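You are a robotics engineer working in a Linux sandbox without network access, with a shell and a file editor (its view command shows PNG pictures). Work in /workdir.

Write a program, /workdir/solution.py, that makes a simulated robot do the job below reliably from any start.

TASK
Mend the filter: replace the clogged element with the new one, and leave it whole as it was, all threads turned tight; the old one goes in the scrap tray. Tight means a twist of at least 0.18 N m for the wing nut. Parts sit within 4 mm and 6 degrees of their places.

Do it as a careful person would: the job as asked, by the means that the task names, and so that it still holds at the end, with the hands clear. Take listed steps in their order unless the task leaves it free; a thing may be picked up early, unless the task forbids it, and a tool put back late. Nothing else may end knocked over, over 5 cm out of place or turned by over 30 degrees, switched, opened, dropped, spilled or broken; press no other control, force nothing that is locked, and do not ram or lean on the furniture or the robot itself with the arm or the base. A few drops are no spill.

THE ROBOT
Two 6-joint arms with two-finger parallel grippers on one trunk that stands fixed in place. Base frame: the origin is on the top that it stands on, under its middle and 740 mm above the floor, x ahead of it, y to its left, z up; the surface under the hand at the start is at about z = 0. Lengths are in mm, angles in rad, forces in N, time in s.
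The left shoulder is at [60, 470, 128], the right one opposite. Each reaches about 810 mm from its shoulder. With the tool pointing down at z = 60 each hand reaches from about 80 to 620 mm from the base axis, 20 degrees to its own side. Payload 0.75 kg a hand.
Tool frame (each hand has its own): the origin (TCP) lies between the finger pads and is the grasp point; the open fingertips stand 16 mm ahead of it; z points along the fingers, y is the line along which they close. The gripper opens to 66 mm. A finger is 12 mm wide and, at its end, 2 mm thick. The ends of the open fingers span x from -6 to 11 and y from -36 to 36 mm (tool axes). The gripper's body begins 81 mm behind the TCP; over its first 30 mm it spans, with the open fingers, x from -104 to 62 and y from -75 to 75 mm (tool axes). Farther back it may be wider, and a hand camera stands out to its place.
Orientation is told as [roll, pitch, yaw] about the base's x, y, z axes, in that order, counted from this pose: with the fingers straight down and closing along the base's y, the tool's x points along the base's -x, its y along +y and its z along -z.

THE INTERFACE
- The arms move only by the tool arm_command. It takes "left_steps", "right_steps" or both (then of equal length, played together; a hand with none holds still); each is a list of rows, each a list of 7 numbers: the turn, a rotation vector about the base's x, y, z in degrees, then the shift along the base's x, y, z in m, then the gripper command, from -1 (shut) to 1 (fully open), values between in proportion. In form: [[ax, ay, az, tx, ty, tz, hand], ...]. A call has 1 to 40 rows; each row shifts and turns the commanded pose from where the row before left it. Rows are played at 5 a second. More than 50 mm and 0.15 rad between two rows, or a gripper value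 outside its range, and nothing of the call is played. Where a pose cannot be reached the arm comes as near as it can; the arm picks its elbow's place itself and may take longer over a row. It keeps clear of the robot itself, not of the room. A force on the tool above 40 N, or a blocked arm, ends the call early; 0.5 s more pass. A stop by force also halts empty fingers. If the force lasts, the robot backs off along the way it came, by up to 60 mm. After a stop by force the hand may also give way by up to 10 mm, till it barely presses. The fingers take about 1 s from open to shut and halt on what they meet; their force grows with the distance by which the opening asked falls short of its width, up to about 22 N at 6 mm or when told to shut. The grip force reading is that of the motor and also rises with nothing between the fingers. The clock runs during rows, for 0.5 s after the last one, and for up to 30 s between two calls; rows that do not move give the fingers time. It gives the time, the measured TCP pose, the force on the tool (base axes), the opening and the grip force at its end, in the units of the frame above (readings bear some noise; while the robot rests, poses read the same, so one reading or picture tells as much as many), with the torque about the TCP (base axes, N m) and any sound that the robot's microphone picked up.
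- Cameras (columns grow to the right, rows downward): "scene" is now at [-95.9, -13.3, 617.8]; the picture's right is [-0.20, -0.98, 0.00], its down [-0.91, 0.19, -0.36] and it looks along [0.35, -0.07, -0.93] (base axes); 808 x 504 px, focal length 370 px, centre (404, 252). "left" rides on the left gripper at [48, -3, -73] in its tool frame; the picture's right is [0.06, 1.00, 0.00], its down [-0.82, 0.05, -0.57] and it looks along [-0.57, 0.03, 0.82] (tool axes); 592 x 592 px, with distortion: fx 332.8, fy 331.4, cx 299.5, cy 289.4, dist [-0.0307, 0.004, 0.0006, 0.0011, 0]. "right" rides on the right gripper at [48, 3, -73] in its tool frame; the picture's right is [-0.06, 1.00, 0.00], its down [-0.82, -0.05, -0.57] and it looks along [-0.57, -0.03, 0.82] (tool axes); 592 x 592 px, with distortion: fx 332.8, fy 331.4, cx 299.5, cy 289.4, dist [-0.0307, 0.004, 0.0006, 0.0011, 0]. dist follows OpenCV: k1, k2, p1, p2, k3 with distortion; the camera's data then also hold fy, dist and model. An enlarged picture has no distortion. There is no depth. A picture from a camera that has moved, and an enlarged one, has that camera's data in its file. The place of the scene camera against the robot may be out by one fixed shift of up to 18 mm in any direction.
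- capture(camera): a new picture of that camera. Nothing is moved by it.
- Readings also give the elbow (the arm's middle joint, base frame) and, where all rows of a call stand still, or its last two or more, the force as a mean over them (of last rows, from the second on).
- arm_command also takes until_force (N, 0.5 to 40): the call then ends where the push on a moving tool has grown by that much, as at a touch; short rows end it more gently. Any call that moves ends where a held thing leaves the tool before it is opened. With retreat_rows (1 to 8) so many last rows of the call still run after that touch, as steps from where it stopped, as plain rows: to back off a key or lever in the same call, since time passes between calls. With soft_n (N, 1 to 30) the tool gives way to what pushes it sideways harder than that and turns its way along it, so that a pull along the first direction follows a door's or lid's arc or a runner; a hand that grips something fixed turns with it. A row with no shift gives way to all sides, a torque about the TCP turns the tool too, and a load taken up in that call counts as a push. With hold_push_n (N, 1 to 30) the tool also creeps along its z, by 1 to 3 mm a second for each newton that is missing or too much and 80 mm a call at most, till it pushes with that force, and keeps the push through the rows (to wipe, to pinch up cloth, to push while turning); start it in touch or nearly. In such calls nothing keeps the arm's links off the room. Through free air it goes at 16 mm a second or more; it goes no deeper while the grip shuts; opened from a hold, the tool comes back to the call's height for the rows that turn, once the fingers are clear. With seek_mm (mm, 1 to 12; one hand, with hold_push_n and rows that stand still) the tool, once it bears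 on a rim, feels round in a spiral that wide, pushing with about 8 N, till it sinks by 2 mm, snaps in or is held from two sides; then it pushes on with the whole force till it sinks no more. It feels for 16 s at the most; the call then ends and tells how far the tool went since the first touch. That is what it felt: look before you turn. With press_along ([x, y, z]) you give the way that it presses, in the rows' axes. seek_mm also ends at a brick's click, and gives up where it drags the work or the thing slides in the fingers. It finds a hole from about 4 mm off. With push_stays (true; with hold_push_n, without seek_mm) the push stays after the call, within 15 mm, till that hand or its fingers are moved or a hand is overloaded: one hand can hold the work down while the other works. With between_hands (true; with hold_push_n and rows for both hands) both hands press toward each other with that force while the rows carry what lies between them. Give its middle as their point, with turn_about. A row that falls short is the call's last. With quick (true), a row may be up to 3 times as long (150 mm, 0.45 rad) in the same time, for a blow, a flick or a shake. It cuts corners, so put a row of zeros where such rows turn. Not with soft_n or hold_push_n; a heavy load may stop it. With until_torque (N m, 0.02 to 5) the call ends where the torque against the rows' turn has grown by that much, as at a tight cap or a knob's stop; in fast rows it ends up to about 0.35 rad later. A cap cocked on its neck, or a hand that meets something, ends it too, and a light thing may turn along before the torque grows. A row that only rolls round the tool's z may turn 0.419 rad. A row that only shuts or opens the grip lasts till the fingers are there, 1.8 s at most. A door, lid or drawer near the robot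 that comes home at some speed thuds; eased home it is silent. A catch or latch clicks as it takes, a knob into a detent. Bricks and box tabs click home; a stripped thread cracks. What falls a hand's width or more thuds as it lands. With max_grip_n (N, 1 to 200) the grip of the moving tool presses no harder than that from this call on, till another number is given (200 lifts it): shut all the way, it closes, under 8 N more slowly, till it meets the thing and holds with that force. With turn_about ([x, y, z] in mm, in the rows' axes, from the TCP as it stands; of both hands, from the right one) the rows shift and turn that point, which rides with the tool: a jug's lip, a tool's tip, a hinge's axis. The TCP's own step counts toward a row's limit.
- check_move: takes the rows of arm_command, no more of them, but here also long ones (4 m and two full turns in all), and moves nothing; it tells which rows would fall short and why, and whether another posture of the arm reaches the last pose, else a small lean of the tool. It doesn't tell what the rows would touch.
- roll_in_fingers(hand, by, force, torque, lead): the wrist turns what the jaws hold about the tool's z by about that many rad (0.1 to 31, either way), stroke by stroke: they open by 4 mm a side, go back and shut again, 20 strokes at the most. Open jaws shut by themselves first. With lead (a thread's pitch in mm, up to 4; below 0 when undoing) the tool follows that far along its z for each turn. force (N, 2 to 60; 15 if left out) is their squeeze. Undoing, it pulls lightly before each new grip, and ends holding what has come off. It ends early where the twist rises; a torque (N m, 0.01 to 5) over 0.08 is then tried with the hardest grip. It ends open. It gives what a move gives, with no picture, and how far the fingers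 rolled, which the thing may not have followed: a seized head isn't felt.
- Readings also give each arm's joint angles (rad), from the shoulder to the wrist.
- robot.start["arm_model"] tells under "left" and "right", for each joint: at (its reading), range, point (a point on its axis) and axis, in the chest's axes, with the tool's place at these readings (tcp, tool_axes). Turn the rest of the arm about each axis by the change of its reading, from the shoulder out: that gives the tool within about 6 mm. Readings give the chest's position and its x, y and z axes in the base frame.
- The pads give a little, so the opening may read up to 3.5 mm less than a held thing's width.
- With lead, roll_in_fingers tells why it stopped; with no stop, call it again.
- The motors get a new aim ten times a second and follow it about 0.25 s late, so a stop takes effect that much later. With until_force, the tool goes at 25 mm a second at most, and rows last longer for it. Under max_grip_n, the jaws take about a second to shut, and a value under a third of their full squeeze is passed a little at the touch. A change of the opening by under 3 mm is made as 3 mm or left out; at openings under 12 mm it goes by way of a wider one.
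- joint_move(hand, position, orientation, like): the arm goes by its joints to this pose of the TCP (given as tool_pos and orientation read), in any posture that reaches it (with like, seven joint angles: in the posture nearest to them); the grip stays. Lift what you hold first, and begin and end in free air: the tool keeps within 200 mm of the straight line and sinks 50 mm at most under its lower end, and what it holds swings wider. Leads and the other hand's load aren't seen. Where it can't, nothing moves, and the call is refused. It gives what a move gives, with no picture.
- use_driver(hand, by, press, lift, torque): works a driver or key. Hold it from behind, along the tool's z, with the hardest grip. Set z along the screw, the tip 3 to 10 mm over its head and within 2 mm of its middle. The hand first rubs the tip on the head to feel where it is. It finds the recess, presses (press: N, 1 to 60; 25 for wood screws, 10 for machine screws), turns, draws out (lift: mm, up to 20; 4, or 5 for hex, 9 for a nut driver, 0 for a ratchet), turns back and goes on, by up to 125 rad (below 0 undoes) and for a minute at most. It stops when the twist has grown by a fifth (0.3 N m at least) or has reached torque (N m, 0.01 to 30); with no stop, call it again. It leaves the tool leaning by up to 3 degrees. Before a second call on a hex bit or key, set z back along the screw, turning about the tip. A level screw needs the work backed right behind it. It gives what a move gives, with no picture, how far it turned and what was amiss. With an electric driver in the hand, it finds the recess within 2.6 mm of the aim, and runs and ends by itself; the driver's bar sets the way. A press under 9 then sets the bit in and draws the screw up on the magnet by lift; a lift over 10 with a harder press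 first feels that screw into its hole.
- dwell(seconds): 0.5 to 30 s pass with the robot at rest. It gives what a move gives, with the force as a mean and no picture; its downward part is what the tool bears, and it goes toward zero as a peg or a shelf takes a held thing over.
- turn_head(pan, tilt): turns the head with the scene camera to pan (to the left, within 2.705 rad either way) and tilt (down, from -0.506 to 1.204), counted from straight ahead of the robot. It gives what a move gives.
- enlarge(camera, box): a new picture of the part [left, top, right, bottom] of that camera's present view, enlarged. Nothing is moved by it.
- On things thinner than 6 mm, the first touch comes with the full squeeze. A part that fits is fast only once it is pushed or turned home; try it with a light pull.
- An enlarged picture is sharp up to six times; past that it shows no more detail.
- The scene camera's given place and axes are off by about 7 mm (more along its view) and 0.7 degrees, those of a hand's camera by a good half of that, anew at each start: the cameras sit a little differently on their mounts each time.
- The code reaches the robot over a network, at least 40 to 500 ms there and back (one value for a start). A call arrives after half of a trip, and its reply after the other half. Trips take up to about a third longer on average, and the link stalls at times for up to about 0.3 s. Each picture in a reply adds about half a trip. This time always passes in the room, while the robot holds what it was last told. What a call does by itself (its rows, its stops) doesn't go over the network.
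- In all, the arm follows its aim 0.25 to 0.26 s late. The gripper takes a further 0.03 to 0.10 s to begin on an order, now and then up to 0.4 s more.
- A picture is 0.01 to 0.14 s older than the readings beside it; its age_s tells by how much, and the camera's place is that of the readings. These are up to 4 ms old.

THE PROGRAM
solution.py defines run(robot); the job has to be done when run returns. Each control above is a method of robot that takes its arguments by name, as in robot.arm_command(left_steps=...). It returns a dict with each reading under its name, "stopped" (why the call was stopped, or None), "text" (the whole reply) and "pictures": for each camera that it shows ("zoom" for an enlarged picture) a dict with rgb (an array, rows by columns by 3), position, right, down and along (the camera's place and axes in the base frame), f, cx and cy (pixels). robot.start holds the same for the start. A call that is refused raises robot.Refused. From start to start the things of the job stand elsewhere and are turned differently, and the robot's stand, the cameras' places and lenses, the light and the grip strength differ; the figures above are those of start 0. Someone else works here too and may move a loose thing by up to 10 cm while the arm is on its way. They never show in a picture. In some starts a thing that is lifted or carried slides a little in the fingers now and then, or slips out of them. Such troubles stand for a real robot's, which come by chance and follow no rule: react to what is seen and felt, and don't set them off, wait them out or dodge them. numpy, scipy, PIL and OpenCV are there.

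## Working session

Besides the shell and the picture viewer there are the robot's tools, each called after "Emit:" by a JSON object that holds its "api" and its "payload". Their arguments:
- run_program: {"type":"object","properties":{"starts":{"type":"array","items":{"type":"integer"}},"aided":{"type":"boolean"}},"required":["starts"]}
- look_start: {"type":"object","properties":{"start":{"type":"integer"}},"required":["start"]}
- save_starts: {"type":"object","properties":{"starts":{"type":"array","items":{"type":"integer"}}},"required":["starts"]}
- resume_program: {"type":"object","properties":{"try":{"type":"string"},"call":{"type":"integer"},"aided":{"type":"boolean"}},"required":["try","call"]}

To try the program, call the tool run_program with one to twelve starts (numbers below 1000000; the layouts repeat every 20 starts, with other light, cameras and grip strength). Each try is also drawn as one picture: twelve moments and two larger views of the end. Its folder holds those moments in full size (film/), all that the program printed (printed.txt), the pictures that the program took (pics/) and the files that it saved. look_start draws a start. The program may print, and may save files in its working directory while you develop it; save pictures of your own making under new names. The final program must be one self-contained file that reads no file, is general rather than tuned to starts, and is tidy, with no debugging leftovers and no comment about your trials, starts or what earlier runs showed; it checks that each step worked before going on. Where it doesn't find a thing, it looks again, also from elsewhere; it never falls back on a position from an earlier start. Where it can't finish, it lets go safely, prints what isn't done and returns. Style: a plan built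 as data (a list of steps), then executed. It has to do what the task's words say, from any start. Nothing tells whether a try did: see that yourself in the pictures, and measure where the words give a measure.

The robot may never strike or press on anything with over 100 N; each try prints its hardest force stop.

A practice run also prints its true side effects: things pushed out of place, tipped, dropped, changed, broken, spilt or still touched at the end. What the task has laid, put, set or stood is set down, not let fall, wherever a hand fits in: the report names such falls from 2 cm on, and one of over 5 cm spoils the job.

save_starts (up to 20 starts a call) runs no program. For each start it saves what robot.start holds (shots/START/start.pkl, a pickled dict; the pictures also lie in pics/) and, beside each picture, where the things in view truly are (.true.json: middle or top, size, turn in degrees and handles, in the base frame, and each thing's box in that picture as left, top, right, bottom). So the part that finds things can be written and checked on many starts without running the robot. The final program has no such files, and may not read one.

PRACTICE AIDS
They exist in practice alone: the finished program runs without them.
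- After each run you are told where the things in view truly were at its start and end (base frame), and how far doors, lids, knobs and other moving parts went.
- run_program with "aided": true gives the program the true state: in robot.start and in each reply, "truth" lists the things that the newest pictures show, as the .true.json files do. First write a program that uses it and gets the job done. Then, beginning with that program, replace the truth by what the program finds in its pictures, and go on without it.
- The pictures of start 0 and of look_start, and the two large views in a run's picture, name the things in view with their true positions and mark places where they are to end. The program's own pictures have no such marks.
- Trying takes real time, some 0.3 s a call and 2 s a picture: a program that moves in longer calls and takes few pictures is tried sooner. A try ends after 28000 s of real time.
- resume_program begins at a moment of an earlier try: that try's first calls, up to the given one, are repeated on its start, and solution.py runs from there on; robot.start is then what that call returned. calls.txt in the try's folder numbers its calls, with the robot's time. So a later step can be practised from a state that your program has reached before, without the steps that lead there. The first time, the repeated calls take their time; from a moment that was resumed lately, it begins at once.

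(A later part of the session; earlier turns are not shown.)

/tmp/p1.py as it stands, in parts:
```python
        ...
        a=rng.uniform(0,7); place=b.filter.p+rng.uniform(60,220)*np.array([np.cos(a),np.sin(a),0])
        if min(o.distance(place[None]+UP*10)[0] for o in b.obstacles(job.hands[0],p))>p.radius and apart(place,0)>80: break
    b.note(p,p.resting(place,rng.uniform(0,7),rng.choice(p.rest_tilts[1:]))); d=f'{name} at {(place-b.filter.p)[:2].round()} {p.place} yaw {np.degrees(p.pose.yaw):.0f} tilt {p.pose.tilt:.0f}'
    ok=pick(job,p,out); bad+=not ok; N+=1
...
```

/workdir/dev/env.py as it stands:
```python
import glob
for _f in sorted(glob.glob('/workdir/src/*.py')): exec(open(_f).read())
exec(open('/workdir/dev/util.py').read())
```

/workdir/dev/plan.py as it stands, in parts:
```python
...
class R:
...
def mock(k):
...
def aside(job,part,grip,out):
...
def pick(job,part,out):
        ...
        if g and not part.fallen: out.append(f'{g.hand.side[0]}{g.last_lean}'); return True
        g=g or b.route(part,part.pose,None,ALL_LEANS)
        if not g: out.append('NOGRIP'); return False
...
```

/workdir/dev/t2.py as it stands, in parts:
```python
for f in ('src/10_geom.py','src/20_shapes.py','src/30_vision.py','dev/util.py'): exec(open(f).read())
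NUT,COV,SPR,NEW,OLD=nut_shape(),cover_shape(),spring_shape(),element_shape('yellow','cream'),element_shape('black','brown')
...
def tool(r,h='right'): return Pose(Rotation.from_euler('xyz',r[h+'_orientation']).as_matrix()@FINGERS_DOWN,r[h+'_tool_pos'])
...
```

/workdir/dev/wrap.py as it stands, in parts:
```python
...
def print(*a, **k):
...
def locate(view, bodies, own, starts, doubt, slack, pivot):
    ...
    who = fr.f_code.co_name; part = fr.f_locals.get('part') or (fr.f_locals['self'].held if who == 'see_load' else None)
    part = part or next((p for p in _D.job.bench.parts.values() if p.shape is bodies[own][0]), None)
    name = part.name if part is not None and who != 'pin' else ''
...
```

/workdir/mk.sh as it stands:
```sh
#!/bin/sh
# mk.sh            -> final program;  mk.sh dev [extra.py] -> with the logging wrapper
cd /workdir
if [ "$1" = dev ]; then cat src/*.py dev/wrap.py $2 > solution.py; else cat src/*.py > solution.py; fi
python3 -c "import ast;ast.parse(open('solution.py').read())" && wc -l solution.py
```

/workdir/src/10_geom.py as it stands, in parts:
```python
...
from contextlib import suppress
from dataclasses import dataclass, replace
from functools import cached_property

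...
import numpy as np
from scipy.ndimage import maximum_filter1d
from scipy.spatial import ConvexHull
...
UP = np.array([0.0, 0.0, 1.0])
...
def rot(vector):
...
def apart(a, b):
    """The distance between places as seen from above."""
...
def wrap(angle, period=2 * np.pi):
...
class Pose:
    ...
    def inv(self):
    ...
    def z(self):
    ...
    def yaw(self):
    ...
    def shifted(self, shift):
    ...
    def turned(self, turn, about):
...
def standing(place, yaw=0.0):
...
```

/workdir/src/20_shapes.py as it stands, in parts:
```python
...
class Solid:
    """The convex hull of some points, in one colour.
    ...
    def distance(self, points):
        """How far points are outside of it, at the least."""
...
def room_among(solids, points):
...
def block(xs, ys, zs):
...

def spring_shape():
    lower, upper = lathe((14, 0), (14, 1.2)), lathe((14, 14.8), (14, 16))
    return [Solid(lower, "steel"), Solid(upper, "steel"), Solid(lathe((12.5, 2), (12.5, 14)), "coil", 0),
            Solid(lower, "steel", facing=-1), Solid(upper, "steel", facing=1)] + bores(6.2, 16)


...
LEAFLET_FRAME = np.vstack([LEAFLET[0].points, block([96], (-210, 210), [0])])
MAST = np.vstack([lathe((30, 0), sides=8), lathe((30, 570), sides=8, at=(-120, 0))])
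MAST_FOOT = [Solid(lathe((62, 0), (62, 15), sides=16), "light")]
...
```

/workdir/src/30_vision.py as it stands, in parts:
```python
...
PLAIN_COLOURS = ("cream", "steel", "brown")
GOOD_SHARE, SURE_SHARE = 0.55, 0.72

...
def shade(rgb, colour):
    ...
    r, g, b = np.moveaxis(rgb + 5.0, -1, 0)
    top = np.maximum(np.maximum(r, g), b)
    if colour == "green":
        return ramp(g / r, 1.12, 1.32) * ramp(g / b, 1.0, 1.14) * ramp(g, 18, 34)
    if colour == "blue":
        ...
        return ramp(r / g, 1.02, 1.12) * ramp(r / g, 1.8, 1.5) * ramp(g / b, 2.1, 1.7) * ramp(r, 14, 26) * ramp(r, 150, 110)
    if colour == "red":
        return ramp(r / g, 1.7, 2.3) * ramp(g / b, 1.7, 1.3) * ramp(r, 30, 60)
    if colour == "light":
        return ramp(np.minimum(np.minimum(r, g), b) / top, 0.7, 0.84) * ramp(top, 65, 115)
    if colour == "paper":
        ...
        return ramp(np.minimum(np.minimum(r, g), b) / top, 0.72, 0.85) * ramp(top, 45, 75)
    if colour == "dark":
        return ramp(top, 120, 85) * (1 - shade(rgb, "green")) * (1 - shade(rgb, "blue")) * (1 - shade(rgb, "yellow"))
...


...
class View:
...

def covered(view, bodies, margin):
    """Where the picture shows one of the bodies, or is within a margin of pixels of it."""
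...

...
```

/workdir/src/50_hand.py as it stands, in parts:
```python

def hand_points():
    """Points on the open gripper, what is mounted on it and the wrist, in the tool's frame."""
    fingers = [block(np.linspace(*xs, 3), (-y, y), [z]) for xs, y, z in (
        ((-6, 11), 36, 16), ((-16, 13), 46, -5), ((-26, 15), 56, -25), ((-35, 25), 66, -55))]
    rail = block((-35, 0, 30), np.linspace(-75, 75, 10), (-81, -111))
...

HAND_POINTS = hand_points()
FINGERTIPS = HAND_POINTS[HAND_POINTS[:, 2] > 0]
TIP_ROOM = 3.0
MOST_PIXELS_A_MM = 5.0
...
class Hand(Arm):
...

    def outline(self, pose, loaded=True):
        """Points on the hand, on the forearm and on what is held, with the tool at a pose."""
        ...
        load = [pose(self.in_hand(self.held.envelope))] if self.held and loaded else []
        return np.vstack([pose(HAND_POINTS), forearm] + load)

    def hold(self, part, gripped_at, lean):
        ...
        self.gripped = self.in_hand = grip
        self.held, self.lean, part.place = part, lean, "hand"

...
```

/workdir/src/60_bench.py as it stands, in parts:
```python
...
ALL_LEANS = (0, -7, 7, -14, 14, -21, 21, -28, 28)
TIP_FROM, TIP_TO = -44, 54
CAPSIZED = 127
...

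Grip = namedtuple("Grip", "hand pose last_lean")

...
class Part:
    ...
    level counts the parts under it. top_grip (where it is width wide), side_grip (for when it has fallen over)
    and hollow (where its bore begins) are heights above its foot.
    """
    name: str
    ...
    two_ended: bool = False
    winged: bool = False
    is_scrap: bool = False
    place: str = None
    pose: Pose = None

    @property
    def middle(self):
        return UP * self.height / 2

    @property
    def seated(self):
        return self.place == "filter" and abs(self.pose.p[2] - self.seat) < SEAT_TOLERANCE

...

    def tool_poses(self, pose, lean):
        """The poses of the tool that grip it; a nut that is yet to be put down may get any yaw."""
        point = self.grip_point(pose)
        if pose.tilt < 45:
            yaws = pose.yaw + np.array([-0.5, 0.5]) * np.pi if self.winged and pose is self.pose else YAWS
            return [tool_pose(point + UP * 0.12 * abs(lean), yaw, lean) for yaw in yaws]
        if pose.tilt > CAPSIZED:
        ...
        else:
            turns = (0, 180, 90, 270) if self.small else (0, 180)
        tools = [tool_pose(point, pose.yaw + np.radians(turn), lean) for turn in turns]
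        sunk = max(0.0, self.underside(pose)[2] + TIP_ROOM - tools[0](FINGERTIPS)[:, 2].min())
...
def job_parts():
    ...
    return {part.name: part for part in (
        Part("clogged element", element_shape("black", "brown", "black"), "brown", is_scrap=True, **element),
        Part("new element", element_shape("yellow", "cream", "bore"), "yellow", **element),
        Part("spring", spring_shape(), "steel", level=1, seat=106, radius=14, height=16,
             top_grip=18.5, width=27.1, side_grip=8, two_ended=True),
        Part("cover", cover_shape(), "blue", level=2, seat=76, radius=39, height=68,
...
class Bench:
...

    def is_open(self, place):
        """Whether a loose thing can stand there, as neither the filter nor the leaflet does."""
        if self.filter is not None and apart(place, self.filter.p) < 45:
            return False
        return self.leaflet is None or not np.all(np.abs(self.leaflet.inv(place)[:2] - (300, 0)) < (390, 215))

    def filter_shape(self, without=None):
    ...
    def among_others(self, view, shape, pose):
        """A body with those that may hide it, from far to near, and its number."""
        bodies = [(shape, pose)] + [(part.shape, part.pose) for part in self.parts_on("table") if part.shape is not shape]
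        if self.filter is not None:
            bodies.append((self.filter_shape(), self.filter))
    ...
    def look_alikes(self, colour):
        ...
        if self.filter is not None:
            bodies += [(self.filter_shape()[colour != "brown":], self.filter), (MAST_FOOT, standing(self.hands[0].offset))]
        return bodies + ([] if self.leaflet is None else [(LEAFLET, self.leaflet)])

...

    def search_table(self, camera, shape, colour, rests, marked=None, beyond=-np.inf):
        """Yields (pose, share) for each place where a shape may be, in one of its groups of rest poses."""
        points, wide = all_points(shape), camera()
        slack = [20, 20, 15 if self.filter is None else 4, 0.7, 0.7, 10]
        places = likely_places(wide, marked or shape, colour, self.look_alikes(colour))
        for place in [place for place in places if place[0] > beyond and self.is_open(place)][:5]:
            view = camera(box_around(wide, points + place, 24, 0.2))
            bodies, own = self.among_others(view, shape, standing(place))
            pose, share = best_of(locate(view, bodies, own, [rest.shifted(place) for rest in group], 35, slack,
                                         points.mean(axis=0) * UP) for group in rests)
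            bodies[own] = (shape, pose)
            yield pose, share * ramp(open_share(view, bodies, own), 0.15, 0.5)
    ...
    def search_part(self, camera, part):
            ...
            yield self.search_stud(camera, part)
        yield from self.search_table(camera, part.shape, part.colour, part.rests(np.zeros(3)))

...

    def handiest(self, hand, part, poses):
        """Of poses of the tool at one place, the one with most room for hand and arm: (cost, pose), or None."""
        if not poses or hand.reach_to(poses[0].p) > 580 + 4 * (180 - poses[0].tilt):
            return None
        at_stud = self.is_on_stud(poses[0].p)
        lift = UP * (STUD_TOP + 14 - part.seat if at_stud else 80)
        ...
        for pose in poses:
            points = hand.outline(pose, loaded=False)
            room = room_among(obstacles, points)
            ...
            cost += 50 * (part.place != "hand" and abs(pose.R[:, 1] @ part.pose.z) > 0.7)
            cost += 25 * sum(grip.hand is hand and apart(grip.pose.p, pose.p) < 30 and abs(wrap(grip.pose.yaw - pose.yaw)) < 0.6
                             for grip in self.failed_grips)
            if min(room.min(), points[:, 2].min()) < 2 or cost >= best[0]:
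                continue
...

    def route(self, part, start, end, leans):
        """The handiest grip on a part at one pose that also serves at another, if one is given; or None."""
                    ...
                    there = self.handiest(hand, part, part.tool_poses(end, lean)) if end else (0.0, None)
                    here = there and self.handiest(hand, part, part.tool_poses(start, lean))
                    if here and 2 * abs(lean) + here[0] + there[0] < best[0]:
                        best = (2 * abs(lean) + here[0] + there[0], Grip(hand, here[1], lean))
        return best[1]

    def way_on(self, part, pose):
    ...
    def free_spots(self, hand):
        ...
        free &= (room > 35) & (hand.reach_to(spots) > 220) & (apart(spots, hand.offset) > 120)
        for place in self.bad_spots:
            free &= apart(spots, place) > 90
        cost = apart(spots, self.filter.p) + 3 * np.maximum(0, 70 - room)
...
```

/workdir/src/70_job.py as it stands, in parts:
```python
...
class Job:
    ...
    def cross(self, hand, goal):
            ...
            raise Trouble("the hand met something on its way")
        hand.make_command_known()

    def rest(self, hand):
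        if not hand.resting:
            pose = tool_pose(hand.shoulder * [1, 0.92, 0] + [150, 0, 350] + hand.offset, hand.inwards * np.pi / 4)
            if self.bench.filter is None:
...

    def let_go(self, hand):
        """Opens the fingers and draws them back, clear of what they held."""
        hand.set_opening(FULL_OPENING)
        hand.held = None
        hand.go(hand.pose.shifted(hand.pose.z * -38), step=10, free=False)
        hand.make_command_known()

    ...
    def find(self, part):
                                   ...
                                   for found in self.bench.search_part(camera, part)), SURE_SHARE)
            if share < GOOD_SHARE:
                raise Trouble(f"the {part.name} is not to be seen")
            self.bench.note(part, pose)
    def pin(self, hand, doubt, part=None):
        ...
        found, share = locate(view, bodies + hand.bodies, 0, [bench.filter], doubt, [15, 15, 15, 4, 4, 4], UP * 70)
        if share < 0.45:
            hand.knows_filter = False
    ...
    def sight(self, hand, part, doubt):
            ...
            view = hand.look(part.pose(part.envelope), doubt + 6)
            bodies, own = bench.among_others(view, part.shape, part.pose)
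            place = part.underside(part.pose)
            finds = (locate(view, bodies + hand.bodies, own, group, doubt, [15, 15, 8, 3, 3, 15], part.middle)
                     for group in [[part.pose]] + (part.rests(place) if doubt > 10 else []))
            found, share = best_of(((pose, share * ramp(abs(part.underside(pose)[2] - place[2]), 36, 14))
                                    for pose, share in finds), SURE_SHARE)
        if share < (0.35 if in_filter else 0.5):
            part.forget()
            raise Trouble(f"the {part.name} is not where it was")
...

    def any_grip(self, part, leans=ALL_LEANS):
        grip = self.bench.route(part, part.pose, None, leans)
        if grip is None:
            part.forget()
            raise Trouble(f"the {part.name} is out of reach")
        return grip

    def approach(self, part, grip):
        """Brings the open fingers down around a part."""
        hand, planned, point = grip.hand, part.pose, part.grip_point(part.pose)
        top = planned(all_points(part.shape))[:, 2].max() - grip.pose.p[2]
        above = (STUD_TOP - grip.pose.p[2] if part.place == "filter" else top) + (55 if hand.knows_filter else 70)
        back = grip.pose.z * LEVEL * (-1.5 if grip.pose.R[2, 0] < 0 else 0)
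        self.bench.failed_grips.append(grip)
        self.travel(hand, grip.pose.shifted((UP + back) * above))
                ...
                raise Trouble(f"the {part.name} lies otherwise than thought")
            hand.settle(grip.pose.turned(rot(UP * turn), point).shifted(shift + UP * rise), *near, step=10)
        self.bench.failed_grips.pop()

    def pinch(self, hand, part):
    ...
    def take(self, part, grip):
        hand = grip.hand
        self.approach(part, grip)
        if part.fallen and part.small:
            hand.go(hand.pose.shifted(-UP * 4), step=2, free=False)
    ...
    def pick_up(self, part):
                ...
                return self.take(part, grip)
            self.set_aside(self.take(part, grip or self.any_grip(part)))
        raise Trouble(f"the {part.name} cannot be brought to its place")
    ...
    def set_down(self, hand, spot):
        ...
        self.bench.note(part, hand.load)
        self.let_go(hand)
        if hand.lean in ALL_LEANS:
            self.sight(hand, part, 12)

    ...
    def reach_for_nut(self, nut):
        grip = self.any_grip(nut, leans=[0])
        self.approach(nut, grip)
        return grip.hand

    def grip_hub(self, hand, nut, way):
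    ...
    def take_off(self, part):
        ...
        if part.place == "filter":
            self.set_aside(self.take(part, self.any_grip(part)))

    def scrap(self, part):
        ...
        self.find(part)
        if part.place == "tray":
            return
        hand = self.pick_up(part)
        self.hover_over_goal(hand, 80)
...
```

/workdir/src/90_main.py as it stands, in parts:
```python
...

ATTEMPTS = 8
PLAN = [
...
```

```bash
cd /workdir && cp -r src /tmp/src_bak4 && cat > /tmp/ed.py <<'E'
def sub(f, a, b, n=1):
    p='/workdir/src/'+f; s=open(p).read()
    assert s.count(a)==n, (f, s.count(a), a)
    open(p,'w').write(s.replace(a,b))
E
cat > /tmp/e1.py <<'E'
exec(open('/tmp/ed.py').read())
sub('10_geom.py','from dataclasses import dataclass, replace\nfrom functools import cached_property','from dataclasses import dataclass, field, replace\nfrom functools import cached_property, lru_cache, partial')
sub('10_geom.py','import maximum_filter1d','import gaussian_filter1d, maximum_filter1d')
# shapes
sub('20_shapes.py','def spring_shape():','def spring_shape(coil_weight=0):')
sub('20_shapes.py','Solid(lathe((12.5, 2), (12.5, 14)), "coil", 0),','Solid(lathe((12.2, 1.5), (12.2, 14.5)), "coil", coil_weight),')
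sub('20_shapes.py','MAST = np','BEHIND_LEAFLET = Solid(np.vstack([LEAFLET[0].points, block([700], (-210, 210), (0, 259))]))\nMAST = np')
# vision
sub('30_vision.py','GOOD_SHARE, SURE_SHARE = 0.55, 0.72','FAIR_SHARE, GOOD_SHARE, SURE_SHARE = 0.45, 0.55, 0.72')
sub('30_vision.py','''    top = np.maximum(np.maximum(r, g), b)
''','''    top = np.maximum(np.maximum(r, g), b)
    greyness = np.minimum(np.minimum(r, g), b) / top
''')
sub('30_vision.py','ramp(np.minimum(np.minimum(r, g), b) / top, ','ramp(greyness, ',3)
sub('30_vision.py','''    if colour == "red":''','''    if colour == "grime":
        return ramp(r / g, 1.0, 1.12) * ramp(r / g, 2.7, 2.2) * ramp(g / b, 3.0, 2.3) * ramp(top, 160, 120)
    if colour == "red":''')
sub('30_vision.py','''    if colour == "dark":''','''    if colour == "coil":
        return ramp(greyness, 0.72, 0.85)
    if colour == "dark":''')
sub('30_vision.py','''def covered(view''','''def coils_shown(view, pose):
    """How clearly the side of a spring at a pose is striped by its coils, from 0 to 1."""
    x, y, _ = pose.inv(view.camera.p)
    angles, heights = np.meshgrid(np.arctan2(y, x) + np.linspace(-0.4, 0.4, 9), np.linspace(2, 14, 48))
    side = np.dstack([12 * np.cos(angles), 12 * np.sin(angles), heights])
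    light = np.log(view.sample(view.project(pose(side))).sum(axis=2).mean(axis=1) + 30)
    return ramp(np.median(np.abs(light - gaussian_filter1d(light, 5))), 0.1, 0.22)


def covered(view''')
# hand
sub('50_hand.py','''def hand_points():
    """Points on the open gripper, what is mounted on it and the wrist, in the tool's frame."""
    fingers = [block(np.linspace(*xs, 3), (-y, y), [z]) for xs, y, z in (
        ((-6, 11), 36, 16), ((-16, 13), 46, -5), ((-26, 15), 56, -25), ((-35, 25), 66, -55))]''','''@lru_cache
def hand_points(opening):
    """Points on the gripper, what is mounted on it and the wrist, in the tool's frame."""
    fingers = [block(np.linspace(*xs, 3), (-opening / 2 - y, opening / 2 + y), [z]) for xs, y, z in (
        ((-6, 11), 3, 16), ((-16, 13), 13, -5), ((-26, 15), 23, -25), ((-35, 25), 33, -55))]''')
sub('50_hand.py','''HAND_POINTS = hand_points()
FINGERTIPS = HAND_POINTS[HAND_POINTS[:, 2] > 0]
''','''FINGERTIPS = hand_points(FULL_OPENING)[:6]
''')
sub('50_hand.py','def outline(self, pose, loaded=True):','def outline(self, pose, loaded=True, opening=FULL_OPENING):')
sub('50_hand.py','pose(HAND_POINTS)','pose(hand_points(opening))')
sub('50_hand.py','''        self.held, self.lean, part.place = part, lean, "hand"''','''        self.held, self.lean = part, lean
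        part.place, part.retakes, part.misses = "hand", 0, []''')
# bench
f='60_bench.py'
sub(f,'''TIP_FROM, TIP_TO''','''WIDE_LEANS = (0, -14, 14, -28, 28, -42, 42)
TIP_FROM, TIP_TO''')
sub(f,'"hand pose last_lean")','"hand pose last_lean opening")')
sub(f,'''    and hollow (where its bore begins) are heights above its foot.
''','''    and hollow (where its bore begins) are heights above its foot. loose_shape is how it looks on the table.
    misses are places where a close look did not find it; retakes is how often to try for it after a fall into the tray.
''')
sub(f,'''    winged: bool = False
    is_scrap: bool = False
    place: str = None
    pose: Pose = None
''','''    winged: bool = False
    coiled: bool = False
    is_scrap: bool = False
    loose_shape: list = None
    place: str = None
    pose: Pose = None
    misses: list = field(default_factory=list)
    retakes: int = 0

    def __post_init__(self):
        self.loose_shape = self.loose_shape or self.shape
''')
sub(f,'''    def tool_poses(self, pose, lean):
        """The poses of the tool that grip it; a nut that is yet to be put down may get any yaw."""
        point = self.grip_point(pose)
        if pose.tilt < 45:
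            yaws = pose.yaw + np.array([-0.5, 0.5]) * np.pi if self.winged and pose is self.pose else YAWS
''','''    def least_opening(self, tool):
        return min(FULL_OPENING, 2 * round(np.abs(tool.inv(self.pose(all_points(self.shape)))[:, 1]).max()) + 10)

    def tool_poses(self, pose, lean, tight=False):
        """The poses of the tool that grip it, in a tight spot also askew; a nut yet to be put down may get any yaw."""
        point = self.grip_point(pose)
        if pose.tilt < 45:
            turns = (-90, 90, -60, 60, -120, 120) if tight else (-90, 90)
            yaws = pose.yaw + np.radians(turns) if self.winged and pose is self.pose else YAWS
''')
sub(f,'''        else:
            turns = (0, 180, 90, 270) if self.small else (0, 180)''','''        else:
            turns = range(0, 360, 180 if not self.small else 30 if tight else 90)''')
sub(f,'''element_shape("black", "brown", "black"), "brown", is_scrap=True, **element),''','''element_shape("black", "brown", "black"), "grime", is_scrap=True,
             loose_shape=element_shape("grime", "grime", "black"), **element),''')
sub(f,'''side_grip=8, two_ended=True),''','''side_grip=8, two_ended=True, coiled=True, loose_shape=spring_shape(1)),''')
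sub(f,'''    def is_open(self, place):
        """Whether a loose thing can stand there, as neither the filter nor the leaflet does."""
        if self.filter is not None and apart(place, self.filter.p) < 45:
            return False
        return self.leaflet is None or not np.all(np.abs(self.leaflet.inv(place)[:2] - (300, 0)) < (390, 215))
''','''    def is_open(self, point, doubt):
        """Whether a loose thing can be at about a point, as that is neither in the filter nor behind the leaflet."""
        if self.filter is not None and min(apart(point, self.filter.p) - 45, room_among(BASE, self.filter.inv(point))) < -doubt:
            return False
        return self.leaflet is None or BEHIND_LEAFLET.distance(self.leaflet.inv(point)) > -doubt

    def credit(self, part, view, pose, share):
        """The share of a part's fit on the table, with what else speaks for and against it."""
        if part.coiled and abs(pose.z[2]) < 0.7:
            share = 0.5 * share + 0.6 * coils_shown(view, pose)
        return share * self.is_open(pose(part.middle), 3) * ramp(abs(part.underside(pose)[2] - 3), 38, 16)
''')
sub(f,'''        bodies = [(shape, pose)] + [(part.shape, part.pose) for part in self.parts_on("table") if part.shape is not shape]
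''','''        bodies = [(part.loose_shape, part.pose) for part in self.parts_on("table") if part.loose_shape is not shape]
        bodies.append((shape, pose))
''')
sub(f,'''colour != "brown":''','''colour != "grime":''')
sub(f,'''return bodies + ([] if self.leaflet is None else [(LEAFLET, self.leaflet)])''','''return bodies + ([(LEAFLET, self.leaflet)] if colour == "steel" and self.leaflet is not None else [])''')
sub(f,'''marked=None, beyond=-np.inf):
        """Yields (pose, share) for each place where a shape may be, in one of its groups of rest poses."""
        points, wide = all_points(shape), camera()
        slack = [20, 20, 15 if self.filter is None else 4, 0.7, 0.7, 10]
        places = likely_places(wide, marked or shape, colour, self.look_alikes(colour))
        for place in [place for place in places if place[0] > beyond and self.is_open(place)][:5]:
            view = camera(box_around(wide, points + place, 24, 0.2))
            bodies, own = self.among_others(view, shape, standing(place))
            pose, share = best_of(locate(view, bodies, own, [rest.shifted(place) for rest in group], 35, slack,
                                         points.mean(axis=0) * UP) for group in rests)
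''','''marked=None, beyond=-np.inf, credit=None):
        """Yields (pose, share) for each place where a shape may be, in one of its groups of rest poses."""
        points, wide = all_points(shape), camera()
        middle, slack = points.mean(axis=0) * UP, [20, 20, 15 if self.filter is None else 4, 0.7, 0.7, 10]
        places = likely_places(wide, marked or shape, colour, self.look_alikes(colour))
        for place in [place for place in places if place[0] > beyond and self.is_open(place + middle, 12)][:5]:
            view = camera(box_around(wide, points + place, 24, 0.2))
            bodies, own = self.among_others(view, shape, standing(place))
            finds = [locate(view, bodies, own, [rest.shifted(place) for rest in group], 35, slack, middle) for group in rests]
            pose, share = best_of((pose, credit(view, pose, share) if credit else share) for pose, share in finds)
''')
sub(f,'''        yield from self.search_table(camera, part.shape, part.colour, part.rests(np.zeros(3)))''','''        for pose, share in self.search_table(camera, part.loose_shape, part.colour, part.rests(np.zeros(3)),
                                             credit=partial(self.credit, part)):
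            yield pose, share * 0.8 ** sum(apart(pose(part.middle), miss) < 30 for miss in part.misses)''')
sub(f,'''    def handiest(self, hand, part, poses):
        """Of poses of the tool at one place, the one with most room for hand and arm: (cost, pose), or None."""
        if not poses or hand.reach_to(poses[0].p) > 580 + 4 * (180 - poses[0].tilt):
            return None
''','''    def handiest(self, hand, part, poses, tight=False):
        """Of poses of the tool at one place, the one with most room for hand and arm: (cost, pose), or None."""
        if not poses or hand.reach_to(poses[0].p) > 580 + 4 * (180 - poses[0].tilt):
            return None
        failed = [grip.pose for grip in self.failed_grips if grip.hand is hand and apart(grip.pose.p, poses[0].p) < 30]
        if len(failed) > 2:
            return None
''')
sub(f,'''points = hand.outline(pose, loaded=False)''','''points = hand.outline(pose, loaded=False, opening=part.least_opening(pose) if tight else FULL_OPENING)''')
sub(f,'''            cost += 25 * sum(grip.hand is hand and apart(grip.pose.p, pose.p) < 30 and abs(wrap(grip.pose.yaw - pose.yaw)) < 0.6
                             for grip in self.failed_grips)
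''','''            cost += 25 * sum(abs(wrap(tried.yaw - pose.yaw)) < 0.6 for tried in failed)
''')
sub(f,'def route(self, part, start, end, leans):','def route(self, part, start, end, leans, tight=False):')
sub(f,'''self.handiest(hand, part, part.tool_poses(start, lean))
''','''self.handiest(hand, part, part.tool_poses(start, lean, tight), tight)
''')
sub(f,'''                        best = (2 * abs(lean) + here[0] + there[0], Grip(hand, here[1], lean))
        return best[1]
''','''                        opening = part.least_opening(here[1]) if tight else FULL_OPENING
                        best = (2 * abs(lean) + here[0] + there[0], Grip(hand, here[1], lean, opening))
        return best[1]

    def any_grip(self, part):
        return self.route(part, part.pose, None, ALL_LEANS) or self.route(part, part.pose, None, WIDE_LEANS, tight=True)
''')
sub(f,'''        for place in self.bad_spots:
            free &= apart(spots, place) > 90''','''        for place in self.bad_spots + [part.pose(part.middle)]:
            free &= apart(spots, place) > 80''')
# job
f='70_job.py'
sub(f,'''    def let_go(self, hand):
        """Opens the fingers and draws them back, clear of what they held."""
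        hand.set_opening(FULL_OPENING)
''','''    def let_go(self, hand, opening=FULL_OPENING):
        """Opens the fingers and draws them back, clear of what they held."""
        hand.set_opening(opening)
''')
sub(f,'''        hand.make_command_known()

    # -------- looking''','''        hand.make_command_known()
        if opening < FULL_OPENING:
            hand.set_opening(FULL_OPENING)

    # -------- looking''')
sub(f,'''            if share < GOOD_SHARE:
                raise Trouble(f"the {part.name} is not to be seen")''','''            if share < FAIR_SHARE:
                part.misses = []
                raise Trouble(f"the {part.name} is not to be seen")''')
sub(f,'if share < 0.45:','if share < FAIR_SHARE:')
sub(f,'among_others(view, part.shape, part.pose)','among_others(view, part.loose_shape, part.pose)')
sub(f,'''            place = part.underside(part.pose)
''','')
sub(f,'(part.rests(place) if doubt > 10 else []))','(part.rests(part.underside(part.pose)) if doubt > 10 else []))')
sub(f,'''            found, share = best_of(((pose, share * ramp(abs(part.underside(pose)[2] - place[2]), 36, 14))
                                    for pose, share in finds), SURE_SHARE)
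        if share < (0.35 if in_filter else 0.5):
''','''            found, share = best_of(((pose, bench.credit(part, view, pose, share)) for pose, share in finds), SURE_SHARE)
        if share < (0.35 if in_filter else FAIR_SHARE):
            part.misses.append(part.pose(part.middle))
''')
sub(f,'''            hand.held = None
            part.forget()
''','''            hand.held, part.retakes = None, 4
            part.forget()
''')
sub(f,'''    def any_grip(self, part, leans=ALL_LEANS):
        grip = self.bench.route(part, part.pose, None, leans)
        if grip is None:
            part.forget()
            raise Trouble(f"the {part.name} is out of reach")
        return grip

    def approach(self, part, grip):
        """Brings the open fingers down around a part."""
''','''    def approach(self, part, grip):
        """Brings the open fingers down around a part."""
        if grip is None:
            self.bench.failed_grips.clear()
            part.forget()
            raise Trouble(f"the {part.name} is out of reach")
''')
sub(f,'''            hand.settle(grip.pose.turned(rot(UP * turn), point).shifted(shift + UP * rise), *near, step=10)
        self.bench.failed_grips.pop()
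''','''            if rise == 0 and hand.opening > grip.opening + 3:
                hand.set_opening(grip.opening)
            hand.settle(grip.pose.turned(rot(UP * turn), point).shifted(shift + UP * rise), *near, step=10)
        self.bench.failed_grips.clear()
        return hand
''')
sub(f,'''        hand = grip.hand
        self.approach(part, grip)
''','''        hand = self.approach(part, grip)
''')
sub(f,'grip or self.any_grip(part)','grip or self.bench.any_grip(part)')
sub(f,'self.take(part, self.any_grip(part))','self.take(part, self.bench.any_grip(part))')
sub(f,'''        grip = self.any_grip(nut, leans=[0])
        self.approach(nut, grip)
        return grip.hand
''','''        return self.approach(nut, self.bench.route(nut, nut.pose, None, [0]))
''')
sub(f,'''        if part.place == "tray":
            return
''','''        part.retakes -= 1
        if part.place == "tray" and (part.retakes < 0 or not bench.any_grip(part)):
            return
''')
sub(f,'''                self.let_go(hand)

    def let_go_where''','''                self.let_go(hand, hand.opening + 12)

    def let_go_where''')
sub('90_main.py','ATTEMPTS = 8','ATTEMPTS = 10')
E
python3 /tmp/e1.py && sed -i 's/if p.shape is bodies\[own\]\[0\]/if p.loose_shape is bodies[own][0]/' dev/wrap.py && sed -i "s/g=g or b.route(part,part.pose,None,ALL_LEANS)/g=g or b.any_grip(part)/" dev/plan.py && sh mk.sh dev dev/x_drop.py && python3 dev/plan.py
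```

```text
1874 solution.py
0 [ 150. -100.] |win r0c1>(0,-140)t0 |cov r0c0>(180,-280)t0 |spr r0c0>(-40,-240)t0 |clo l21 |new r0 |spr r0 |cov r0 |win r0 6.2s
1 [150.   0.] |win l0c5>(-20,120)t0 |cov r0c1>(-20,-140)t0 |spr r0c9>(220,-140)t0 |clo l0 |new r0 |spr r0 |cov r0 |win l0 1.8s
2 [250. 100.] |win l0c0>(100,100)t0 |cov l0c0>(80,220)t0 |spr l0c10>(240,240)t0 |clo l0 |new r0c0>(120,-20)t0 l0 |spr l0 |cov l0 |win l0 2.3s
3 [150.   0.] |win l0c5>(-20,120)t0 |cov r0c1>(-20,-140)t0 |spr r0c3>(240,-140)t0 |clo l0 |new r0 |spr r0 |cov r0 |win l0 1.9s
4 [250.   0.] |win l0c0>(100,80)t0 |cov r0c0>(220,-200)t0 |spr l0c10>(240,140)t0 |clo l0 |new r0 |spr l0 |cov r0 |win r0 2.0s
5 [250.   0.] |win l0c0>(100,80)t0 |cov r0c0>(200,-220)t0 |spr l0c10>(240,140)t0 |clo l0 |new r0 |spr l0 |cov r0 |win r0 2.0s
6 [250.  50.] |win l0c0>(100,80)t0 |cov l0c0>(60,200)t0 |spr l0c10>(180,180)t0 |clo l0 |new r14 |spr l0 |cov l0 |win l0 3.1s
7 [200.   0.] |win r0c0>(200,-180)t0 |cov r0c1>(40,-120)t0 |spr r0c9>(140,-140)t0 |clo l0 |new r0 |spr r0 |cov r0 |win r0 1.8s
8 [300. 100.] |win l0c1>(160,100)t0 |cov l0c0>(120,240)t0 |spr l0c11>(300,240)t0 |clo l0 |new l7 |spr l0 |cov l0 |win l0 1.6s
9 [250.   0.] |win r0c0>(100,-80)t0 |cov l0c0>(100,80)t0 |spr l0c10>(240,140)t0 |clo l0 |new r0 |spr l0 |cov l0 |win l0 1.9s
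10 [250. -50.] |win r0c0>(100,-80)t0 |cov r0c0>(140,-240)t0 |spr r0c7>(140,-140)t0 |clo l14 |new r0 |spr r0 |cov r0 |win r0 3.8s
11 [200.   0.] |win l0c1>(40,120)t0 |cov l0c0>(380,220)t0 |spr l0c10>(200,140)t0 |clo l0 |new r0 |spr l0 |cov l0 |win l0 2.1s
12 [200.   0.] |win r0c0>(200,-180)t0 |cov l0c1>(20,140)t0 |spr r0c5>(120,-140)t0 |clo l0 |new r0 |spr r0 |cov l0 |win r0 2.0s
13 [ 300. -100.] |win r0c0>(280,-280)t0 |cov r0c0>(140,-40)t0 |spr r0c3>(180,-280)t0 |clo l28 |new r0 |spr r0 |cov r0 |win r0 3.6s
14 [350. -50.] |win r0c0>(200,-100)t0 |cov r0c0>(400,-240)t0 |spr r0c2>(160,-200)t0 |clo l28 |new r0 |spr r0 |cov r0 |win r0 3.4s
15 [300. -50.] |win r0c0>(140,-80)t0 |cov r0c0>(140,-220)t0 |spr r0c2>(340,-260)t0 |clo l21 |new r0 |spr r0 |cov r0 |win r0 5.0s
16 [350. -50.] |win r0c0>(200,-60)t0 |cov r0c0>(340,-240)t0 |spr r0c8>(240,-120)t0 |clo l28 |new r0 |spr r0 |cov r0 |win r0 3.5s
17 [200.   0.] |win r0c3>(220,-160)t0 |cov r0c1>(-20,-140)t0 |spr r0c0>(140,-240)t0 |clo l0 |new r0 |spr r0 |cov r0 |win r0 1.8s
18 [250. -50.] |win r0c0>(100,-80)t0 |cov r0c0>(140,-240)t0 |spr r0c7>(140,-140)t0 |clo l14 |new r0 |spr r0 |cov r0 |win r0 3.7s
19 [200.   0.] |win l0c1>(40,120)t0 |cov l0c0>(380,200)t0 |spr l0c10>(200,140)t0 |clo l0 |new r0 |spr l0 |cov l0 |win l0 1.9s
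```

```bash
cd /workdir && sed -i 's/rng.choice(p.rest_tilts\[1:\])/rng.choice(p.rest_tilts)/; s/>p.radius and apart/>p.radius*0.8 and apart/' /tmp/p1.py && (time python3 /tmp/p1.py > /tmp/p1.out); grep "NOGRIP\|LOOP\|NOLAND\|!" /tmp/p1.out; tail -1 /tmp/p1.out; awk '{print $NF}' /tmp/p1.out | sort -n | tail -3
```

```text
0 wing nut at [ -26. -100.] table yaw 16 tilt 0 NOGRIP 1.1s
6 cover at [-126.  -24.] table yaw 170 tilt 90 NOGRIP 0.5s
6 new element at [137. 159.] table yaw -86 tilt 90 NOGRIP 1.5s
7 cover at [-90.  36.] table yaw -60 tilt 90 NOGRIP 0.4s
10 wing nut at [87. 26.] table yaw 19 tilt 0 NOGRIP 0.8s
10 new element at [ 56. 171.] table yaw 35 tilt 90 NOGRIP 1.7s
6 96
3.1s
3.4s
96
real	2m16.360s
user	2m10.912s
sys	0m0.854s
```

```bash
cd /workdir && cat > /tmp/p2.py <<'E'
import sys; sys.argv.append('x')
exec(open('/workdir/dev/plan.py').read())
for k,name,rel,yaw,tilt in ((0,'wing nut',(-26,-100),16,0),(6,'cover',(-126,-24),170,90),(6,'new element',(137,159),-86,90),(7,'cover',(-90,36),-60,90),(10,'wing nut',(87,26),19,0),(10,'new element',(56,171),35,90)):
    job=mock(k); b=job.bench
    for n in {'wing nut':(),'cover':('wing nut',),'spring':('wing nut','cover'),'new element':('wing nut','cover','spring')}[name]:
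        p=b.parts[n]; aside(job,p,b.route(p,p.pose,None,ALL_LEANS),[])
    b.note(b.parts['clogged element'],b.goal_of(b.parts['clogged element']))
    if name!='new element': b.note(b.parts['new element'],b.seat_of(b.parts['new element']))
    p=b.parts[name]; b.note(p,p.resting(b.filter.p+np.r_[rel,0],np.radians(yaw),tilt))
    print('==',k,name,p.pose.p,'filter',b.filter.p,'leaflet',b.leaflet.p,[(q.name,q.pose.p.round()) for q in b.parts_on('table',without=p)])
    res=[]
    for h in job.hands:
      for lean in WIDE_LEANS:
        for pose in p.tool_poses(p.pose,lean,True):
            pts=h.outline(pose,False,p.least_opening(pose)); R=np.array([o.distance(pts) for o in b.obstacles(h,p)])
            i,j=np.unravel_index(R.argmin(),R.shape)
            res.append((R.min().round(1),h.side,lean,round(np.degrees(pose.yaw)),int(i),len(R),pose.inv(pts[j]).round(),pts[:,2].min().round(1),bool(h.posture(h.as_read(pose))[1]),round(h.reach_to(pose.p))))
    for r in sorted(res,key=lambda r:-r[0])[:5]: print('  ',r)
E
python3 /tmp/p2.py
```

```text
== 0 wing nut [ 124. -200.    0.] filter [ 150. -100.    0.] leaflet [ 363. -208.    0.] []
   (np.float64(8.5), 'right', 28, 76, 0, 15, array([-6., 21., 16.]), np.float64(2.6), False, 278)
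   (np.float64(8.5), 'left', 28, 76, 0, 15, array([-6., 21., 16.]), np.float64(2.6), False, 673)
   (np.float64(8.4), 'left', 42, 76, 1, 15, array([ -6., -21.,  16.]), np.float64(4.3), False, 673)
   (np.float64(6.8), 'right', -14, -104, 0, 15, array([ 11., -21.,  16.]), np.float64(3.2), False, 278)
   (np.float64(6.8), 'left', -14, -104, 0, 15, array([ 11., -21.,  16.]), np.float64(3.2), False, 673)Traceback (most recent call last):
  File "/tmp/p2.py", line 4, in <module>
    job=mock(k); b=job.bench
  File "<string>", line 8, in mock
TypeError: 'numpy.ndarray' object is not callable
```

```bash
cd /workdir && sed -i 's/R=np.array/Q=np.array/; s/R\.argmin(),R\.shape/Q.argmin(),Q.shape/; s/R\.min()\.round(1)/float(Q.min().round(1))/; s/len(R)/len(Q)/; s/pts\[:,2\].min().round(1)/float(pts[:,2].min().round(1))/' /tmp/p2.py && python3 /tmp/p2.py
```

```text
== 0 wing nut [ 124. -200.    0.] filter [ 150. -100.    0.] leaflet [ 363. -208.    0.] []
   (8.5, 'right', 28, 76, 0, 15, array([-6., 21., 16.]), 2.6, False, 278)
   (8.5, 'left', 28, 76, 0, 15, array([-6., 21., 16.]), 2.6, False, 673)
   (8.4, 'left', 42, 76, 1, 15, array([ -6., -21.,  16.]), 4.3, False, 673)
   (6.8, 'right', -14, -104, 0, 15, array([ 11., -21.,  16.]), 3.2, False, 278)
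   (6.8, 'left', -14, -104, 0, 15, array([ 11., -21.,  16.]), 3.2, False, 673)
== 6 cover [157.48  20.1   39.  ] filter [250.  50.   0.] leaflet [514.  73.   0.] [('wing nut', array([100.,  80.,   0.]))]
   (-1.0, 'right', 0, 170, 11, 15, array([ -6., -36.,  16.]), 23.0, True, 502)
   (-1.0, 'right', 0, -10, 11, 15, array([-6., 36., 16.]), 23.0, True, 502)
   (-1.0, 'left', 0, 170, 11, 15, array([ -6., -36.,  16.]), 23.0, True, 440)
   (-1.0, 'left', 0, -10, 11, 15, array([-6., 36., 16.]), 23.0, True, 440)
   (-2.0, 'right', -14, 170, 11, 15, array([ -6., -36.,  16.]), 22.0, True, 502)
== 6 new element [384.7  241.92  27.5 ] filter [250.  50.   0.] leaflet [514.  73.   0.] [('spring', array([180., 180.,   0.])), ('cover', array([ 60., 200.,   0.])), ('wing nut', array([100.,  80.,   0.]))]
   (-0.8, 'right', 0, -86, 14, 15, array([-6., 36., 16.]), 11.5, False, 754)
   (-0.8, 'left', 0, -86, 14, 15, array([-6., 36., 16.]), 11.5, True, 418)
   (-0.9, 'right', -14, 94, 14, 15, array([ -6., -36.,  16.]), 10.5, False, 754)
   (-0.9, 'left', -14, 94, 14, 15, array([ -6., -36.,  16.]), 10.5, True, 418)
   (-1.0, 'right', 0, 94, 14, 15, array([ 11., -36.,  16.]), 11.5, False, 754)
== 7 cover [93.   65.44 39.  ] filter [200.   0.   0.] leaflet [390. -93.   0.] [('wing nut', array([ 200., -180.,    0.]))]
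   (-0.8, 'right', 42, -60, 2, 15, array([-6., 36., 16.]), 19.7, True, 484)
   (-0.8, 'left', 42, -60, 2, 15, array([-6., 36., 16.]), 19.7, False, 465)
   (-2.2, 'right', -28, 120, 2, 15, array([ 11., -36.,  16.]), 22.1, True, 484)
   (-2.2, 'left', -28, 120, 2, 15, array([ 11., -36.,  16.]), 22.1, True, 465)
   (-2.4, 'right', -14, 120, 2, 15, array([ 13., -46.,  -5.]), 22.0, True, 484)
== 10 wing nut [337. -24.   0.] filter [250. -50.   0.] leaflet [464.  16.   0.] []
   (-3.7, 'right', 14, 139, 11, 15, array([-35.,  75., -81.]), 2.0, True, 525)
   (-3.7, 'left', 14, 139, 11, 15, array([-35.,  75., -81.]), 2.0, False, 566)
   (-4.7, 'right', -14, 79, 11, 15, array([ 30.,  75., -81.]), 3.2, True, 525)
   (-4.7, 'left', -14, 79, 11, 15, array([ 30.,  75., -81.]), 3.2, True, 566)
   (-5.5, 'right', -42, 109, 11, 15, array([ 30.,  75., -81.]), 7.6, False, 525)
== 10 new element [278.97 102.07  27.5 ] filter [250. -50.   0.] leaflet [464.  16.   0.] [('spring', array([ 140., -140.,    0.])), ('cover', array([ 140., -240.,    0.])), ('wing nut', array([100., -80.,   0.]))]
   (-0.8, 'right', 42, 35, 5, 15, array([13., 46., -5.]), 8.2, True, 640)
   (-0.8, 'left', 42, 35, 5, 15, array([13., 46., -5.]), 8.2, True, 427)
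   (-1.6, 'right', 14, 35, 5, 15, array([11., 36., 16.]), 9.3, False, 640)
   (-1.6, 'left', 14, 35, 5, 15, array([11., 36., 16.]), 9.3, True, 427)
   (-2.0, 'right', 0, -145, 5, 15, array([ -6., -36.,  16.]), 11.5, False, 640)
```

```bash
cd /workdir && cat > /tmp/e2.py <<'E'
exec(open('/tmp/ed.py').read())
f='60_bench.py'
sub(f,'''        return min(FULL_OPENING, 2 * round(np.abs(tool.inv(self.pose(all_points(self.shape)))[:, 1]).max()) + 10)
''','''        x, y, z = tool.inv(self.pose(all_points(self.shape))).T
        between = np.abs(y[(np.abs(x) < 15) & (z < 18)])
        return min(FULL_OPENING, 2 * round(between.max()) + 10) if len(between) else FULL_OPENING
''')
sub(f,'''            if min(room.min(), points[:, 2].min()) < 2 or cost >= best[0]:''','''            cost += 20 * max(0.0, 2 - room.min())
            if room.min() < (-4 if tight else 2) or points[:, 2].min() < 2 or cost >= best[0]:''')
E
python3 /tmp/e2.py && python3 /tmp/p1.py > /tmp/p1.out; grep "NOGRIP\|LOOP\|NOLAND\|!" /tmp/p1.out; tail -1 /tmp/p1.out; sh mk.sh dev dev/x_drop.py
```

```text
10 wing nut at [87. 26.] table yaw 19 tilt 0 NOGRIP 0.7s
1 96
1877 solution.py
```

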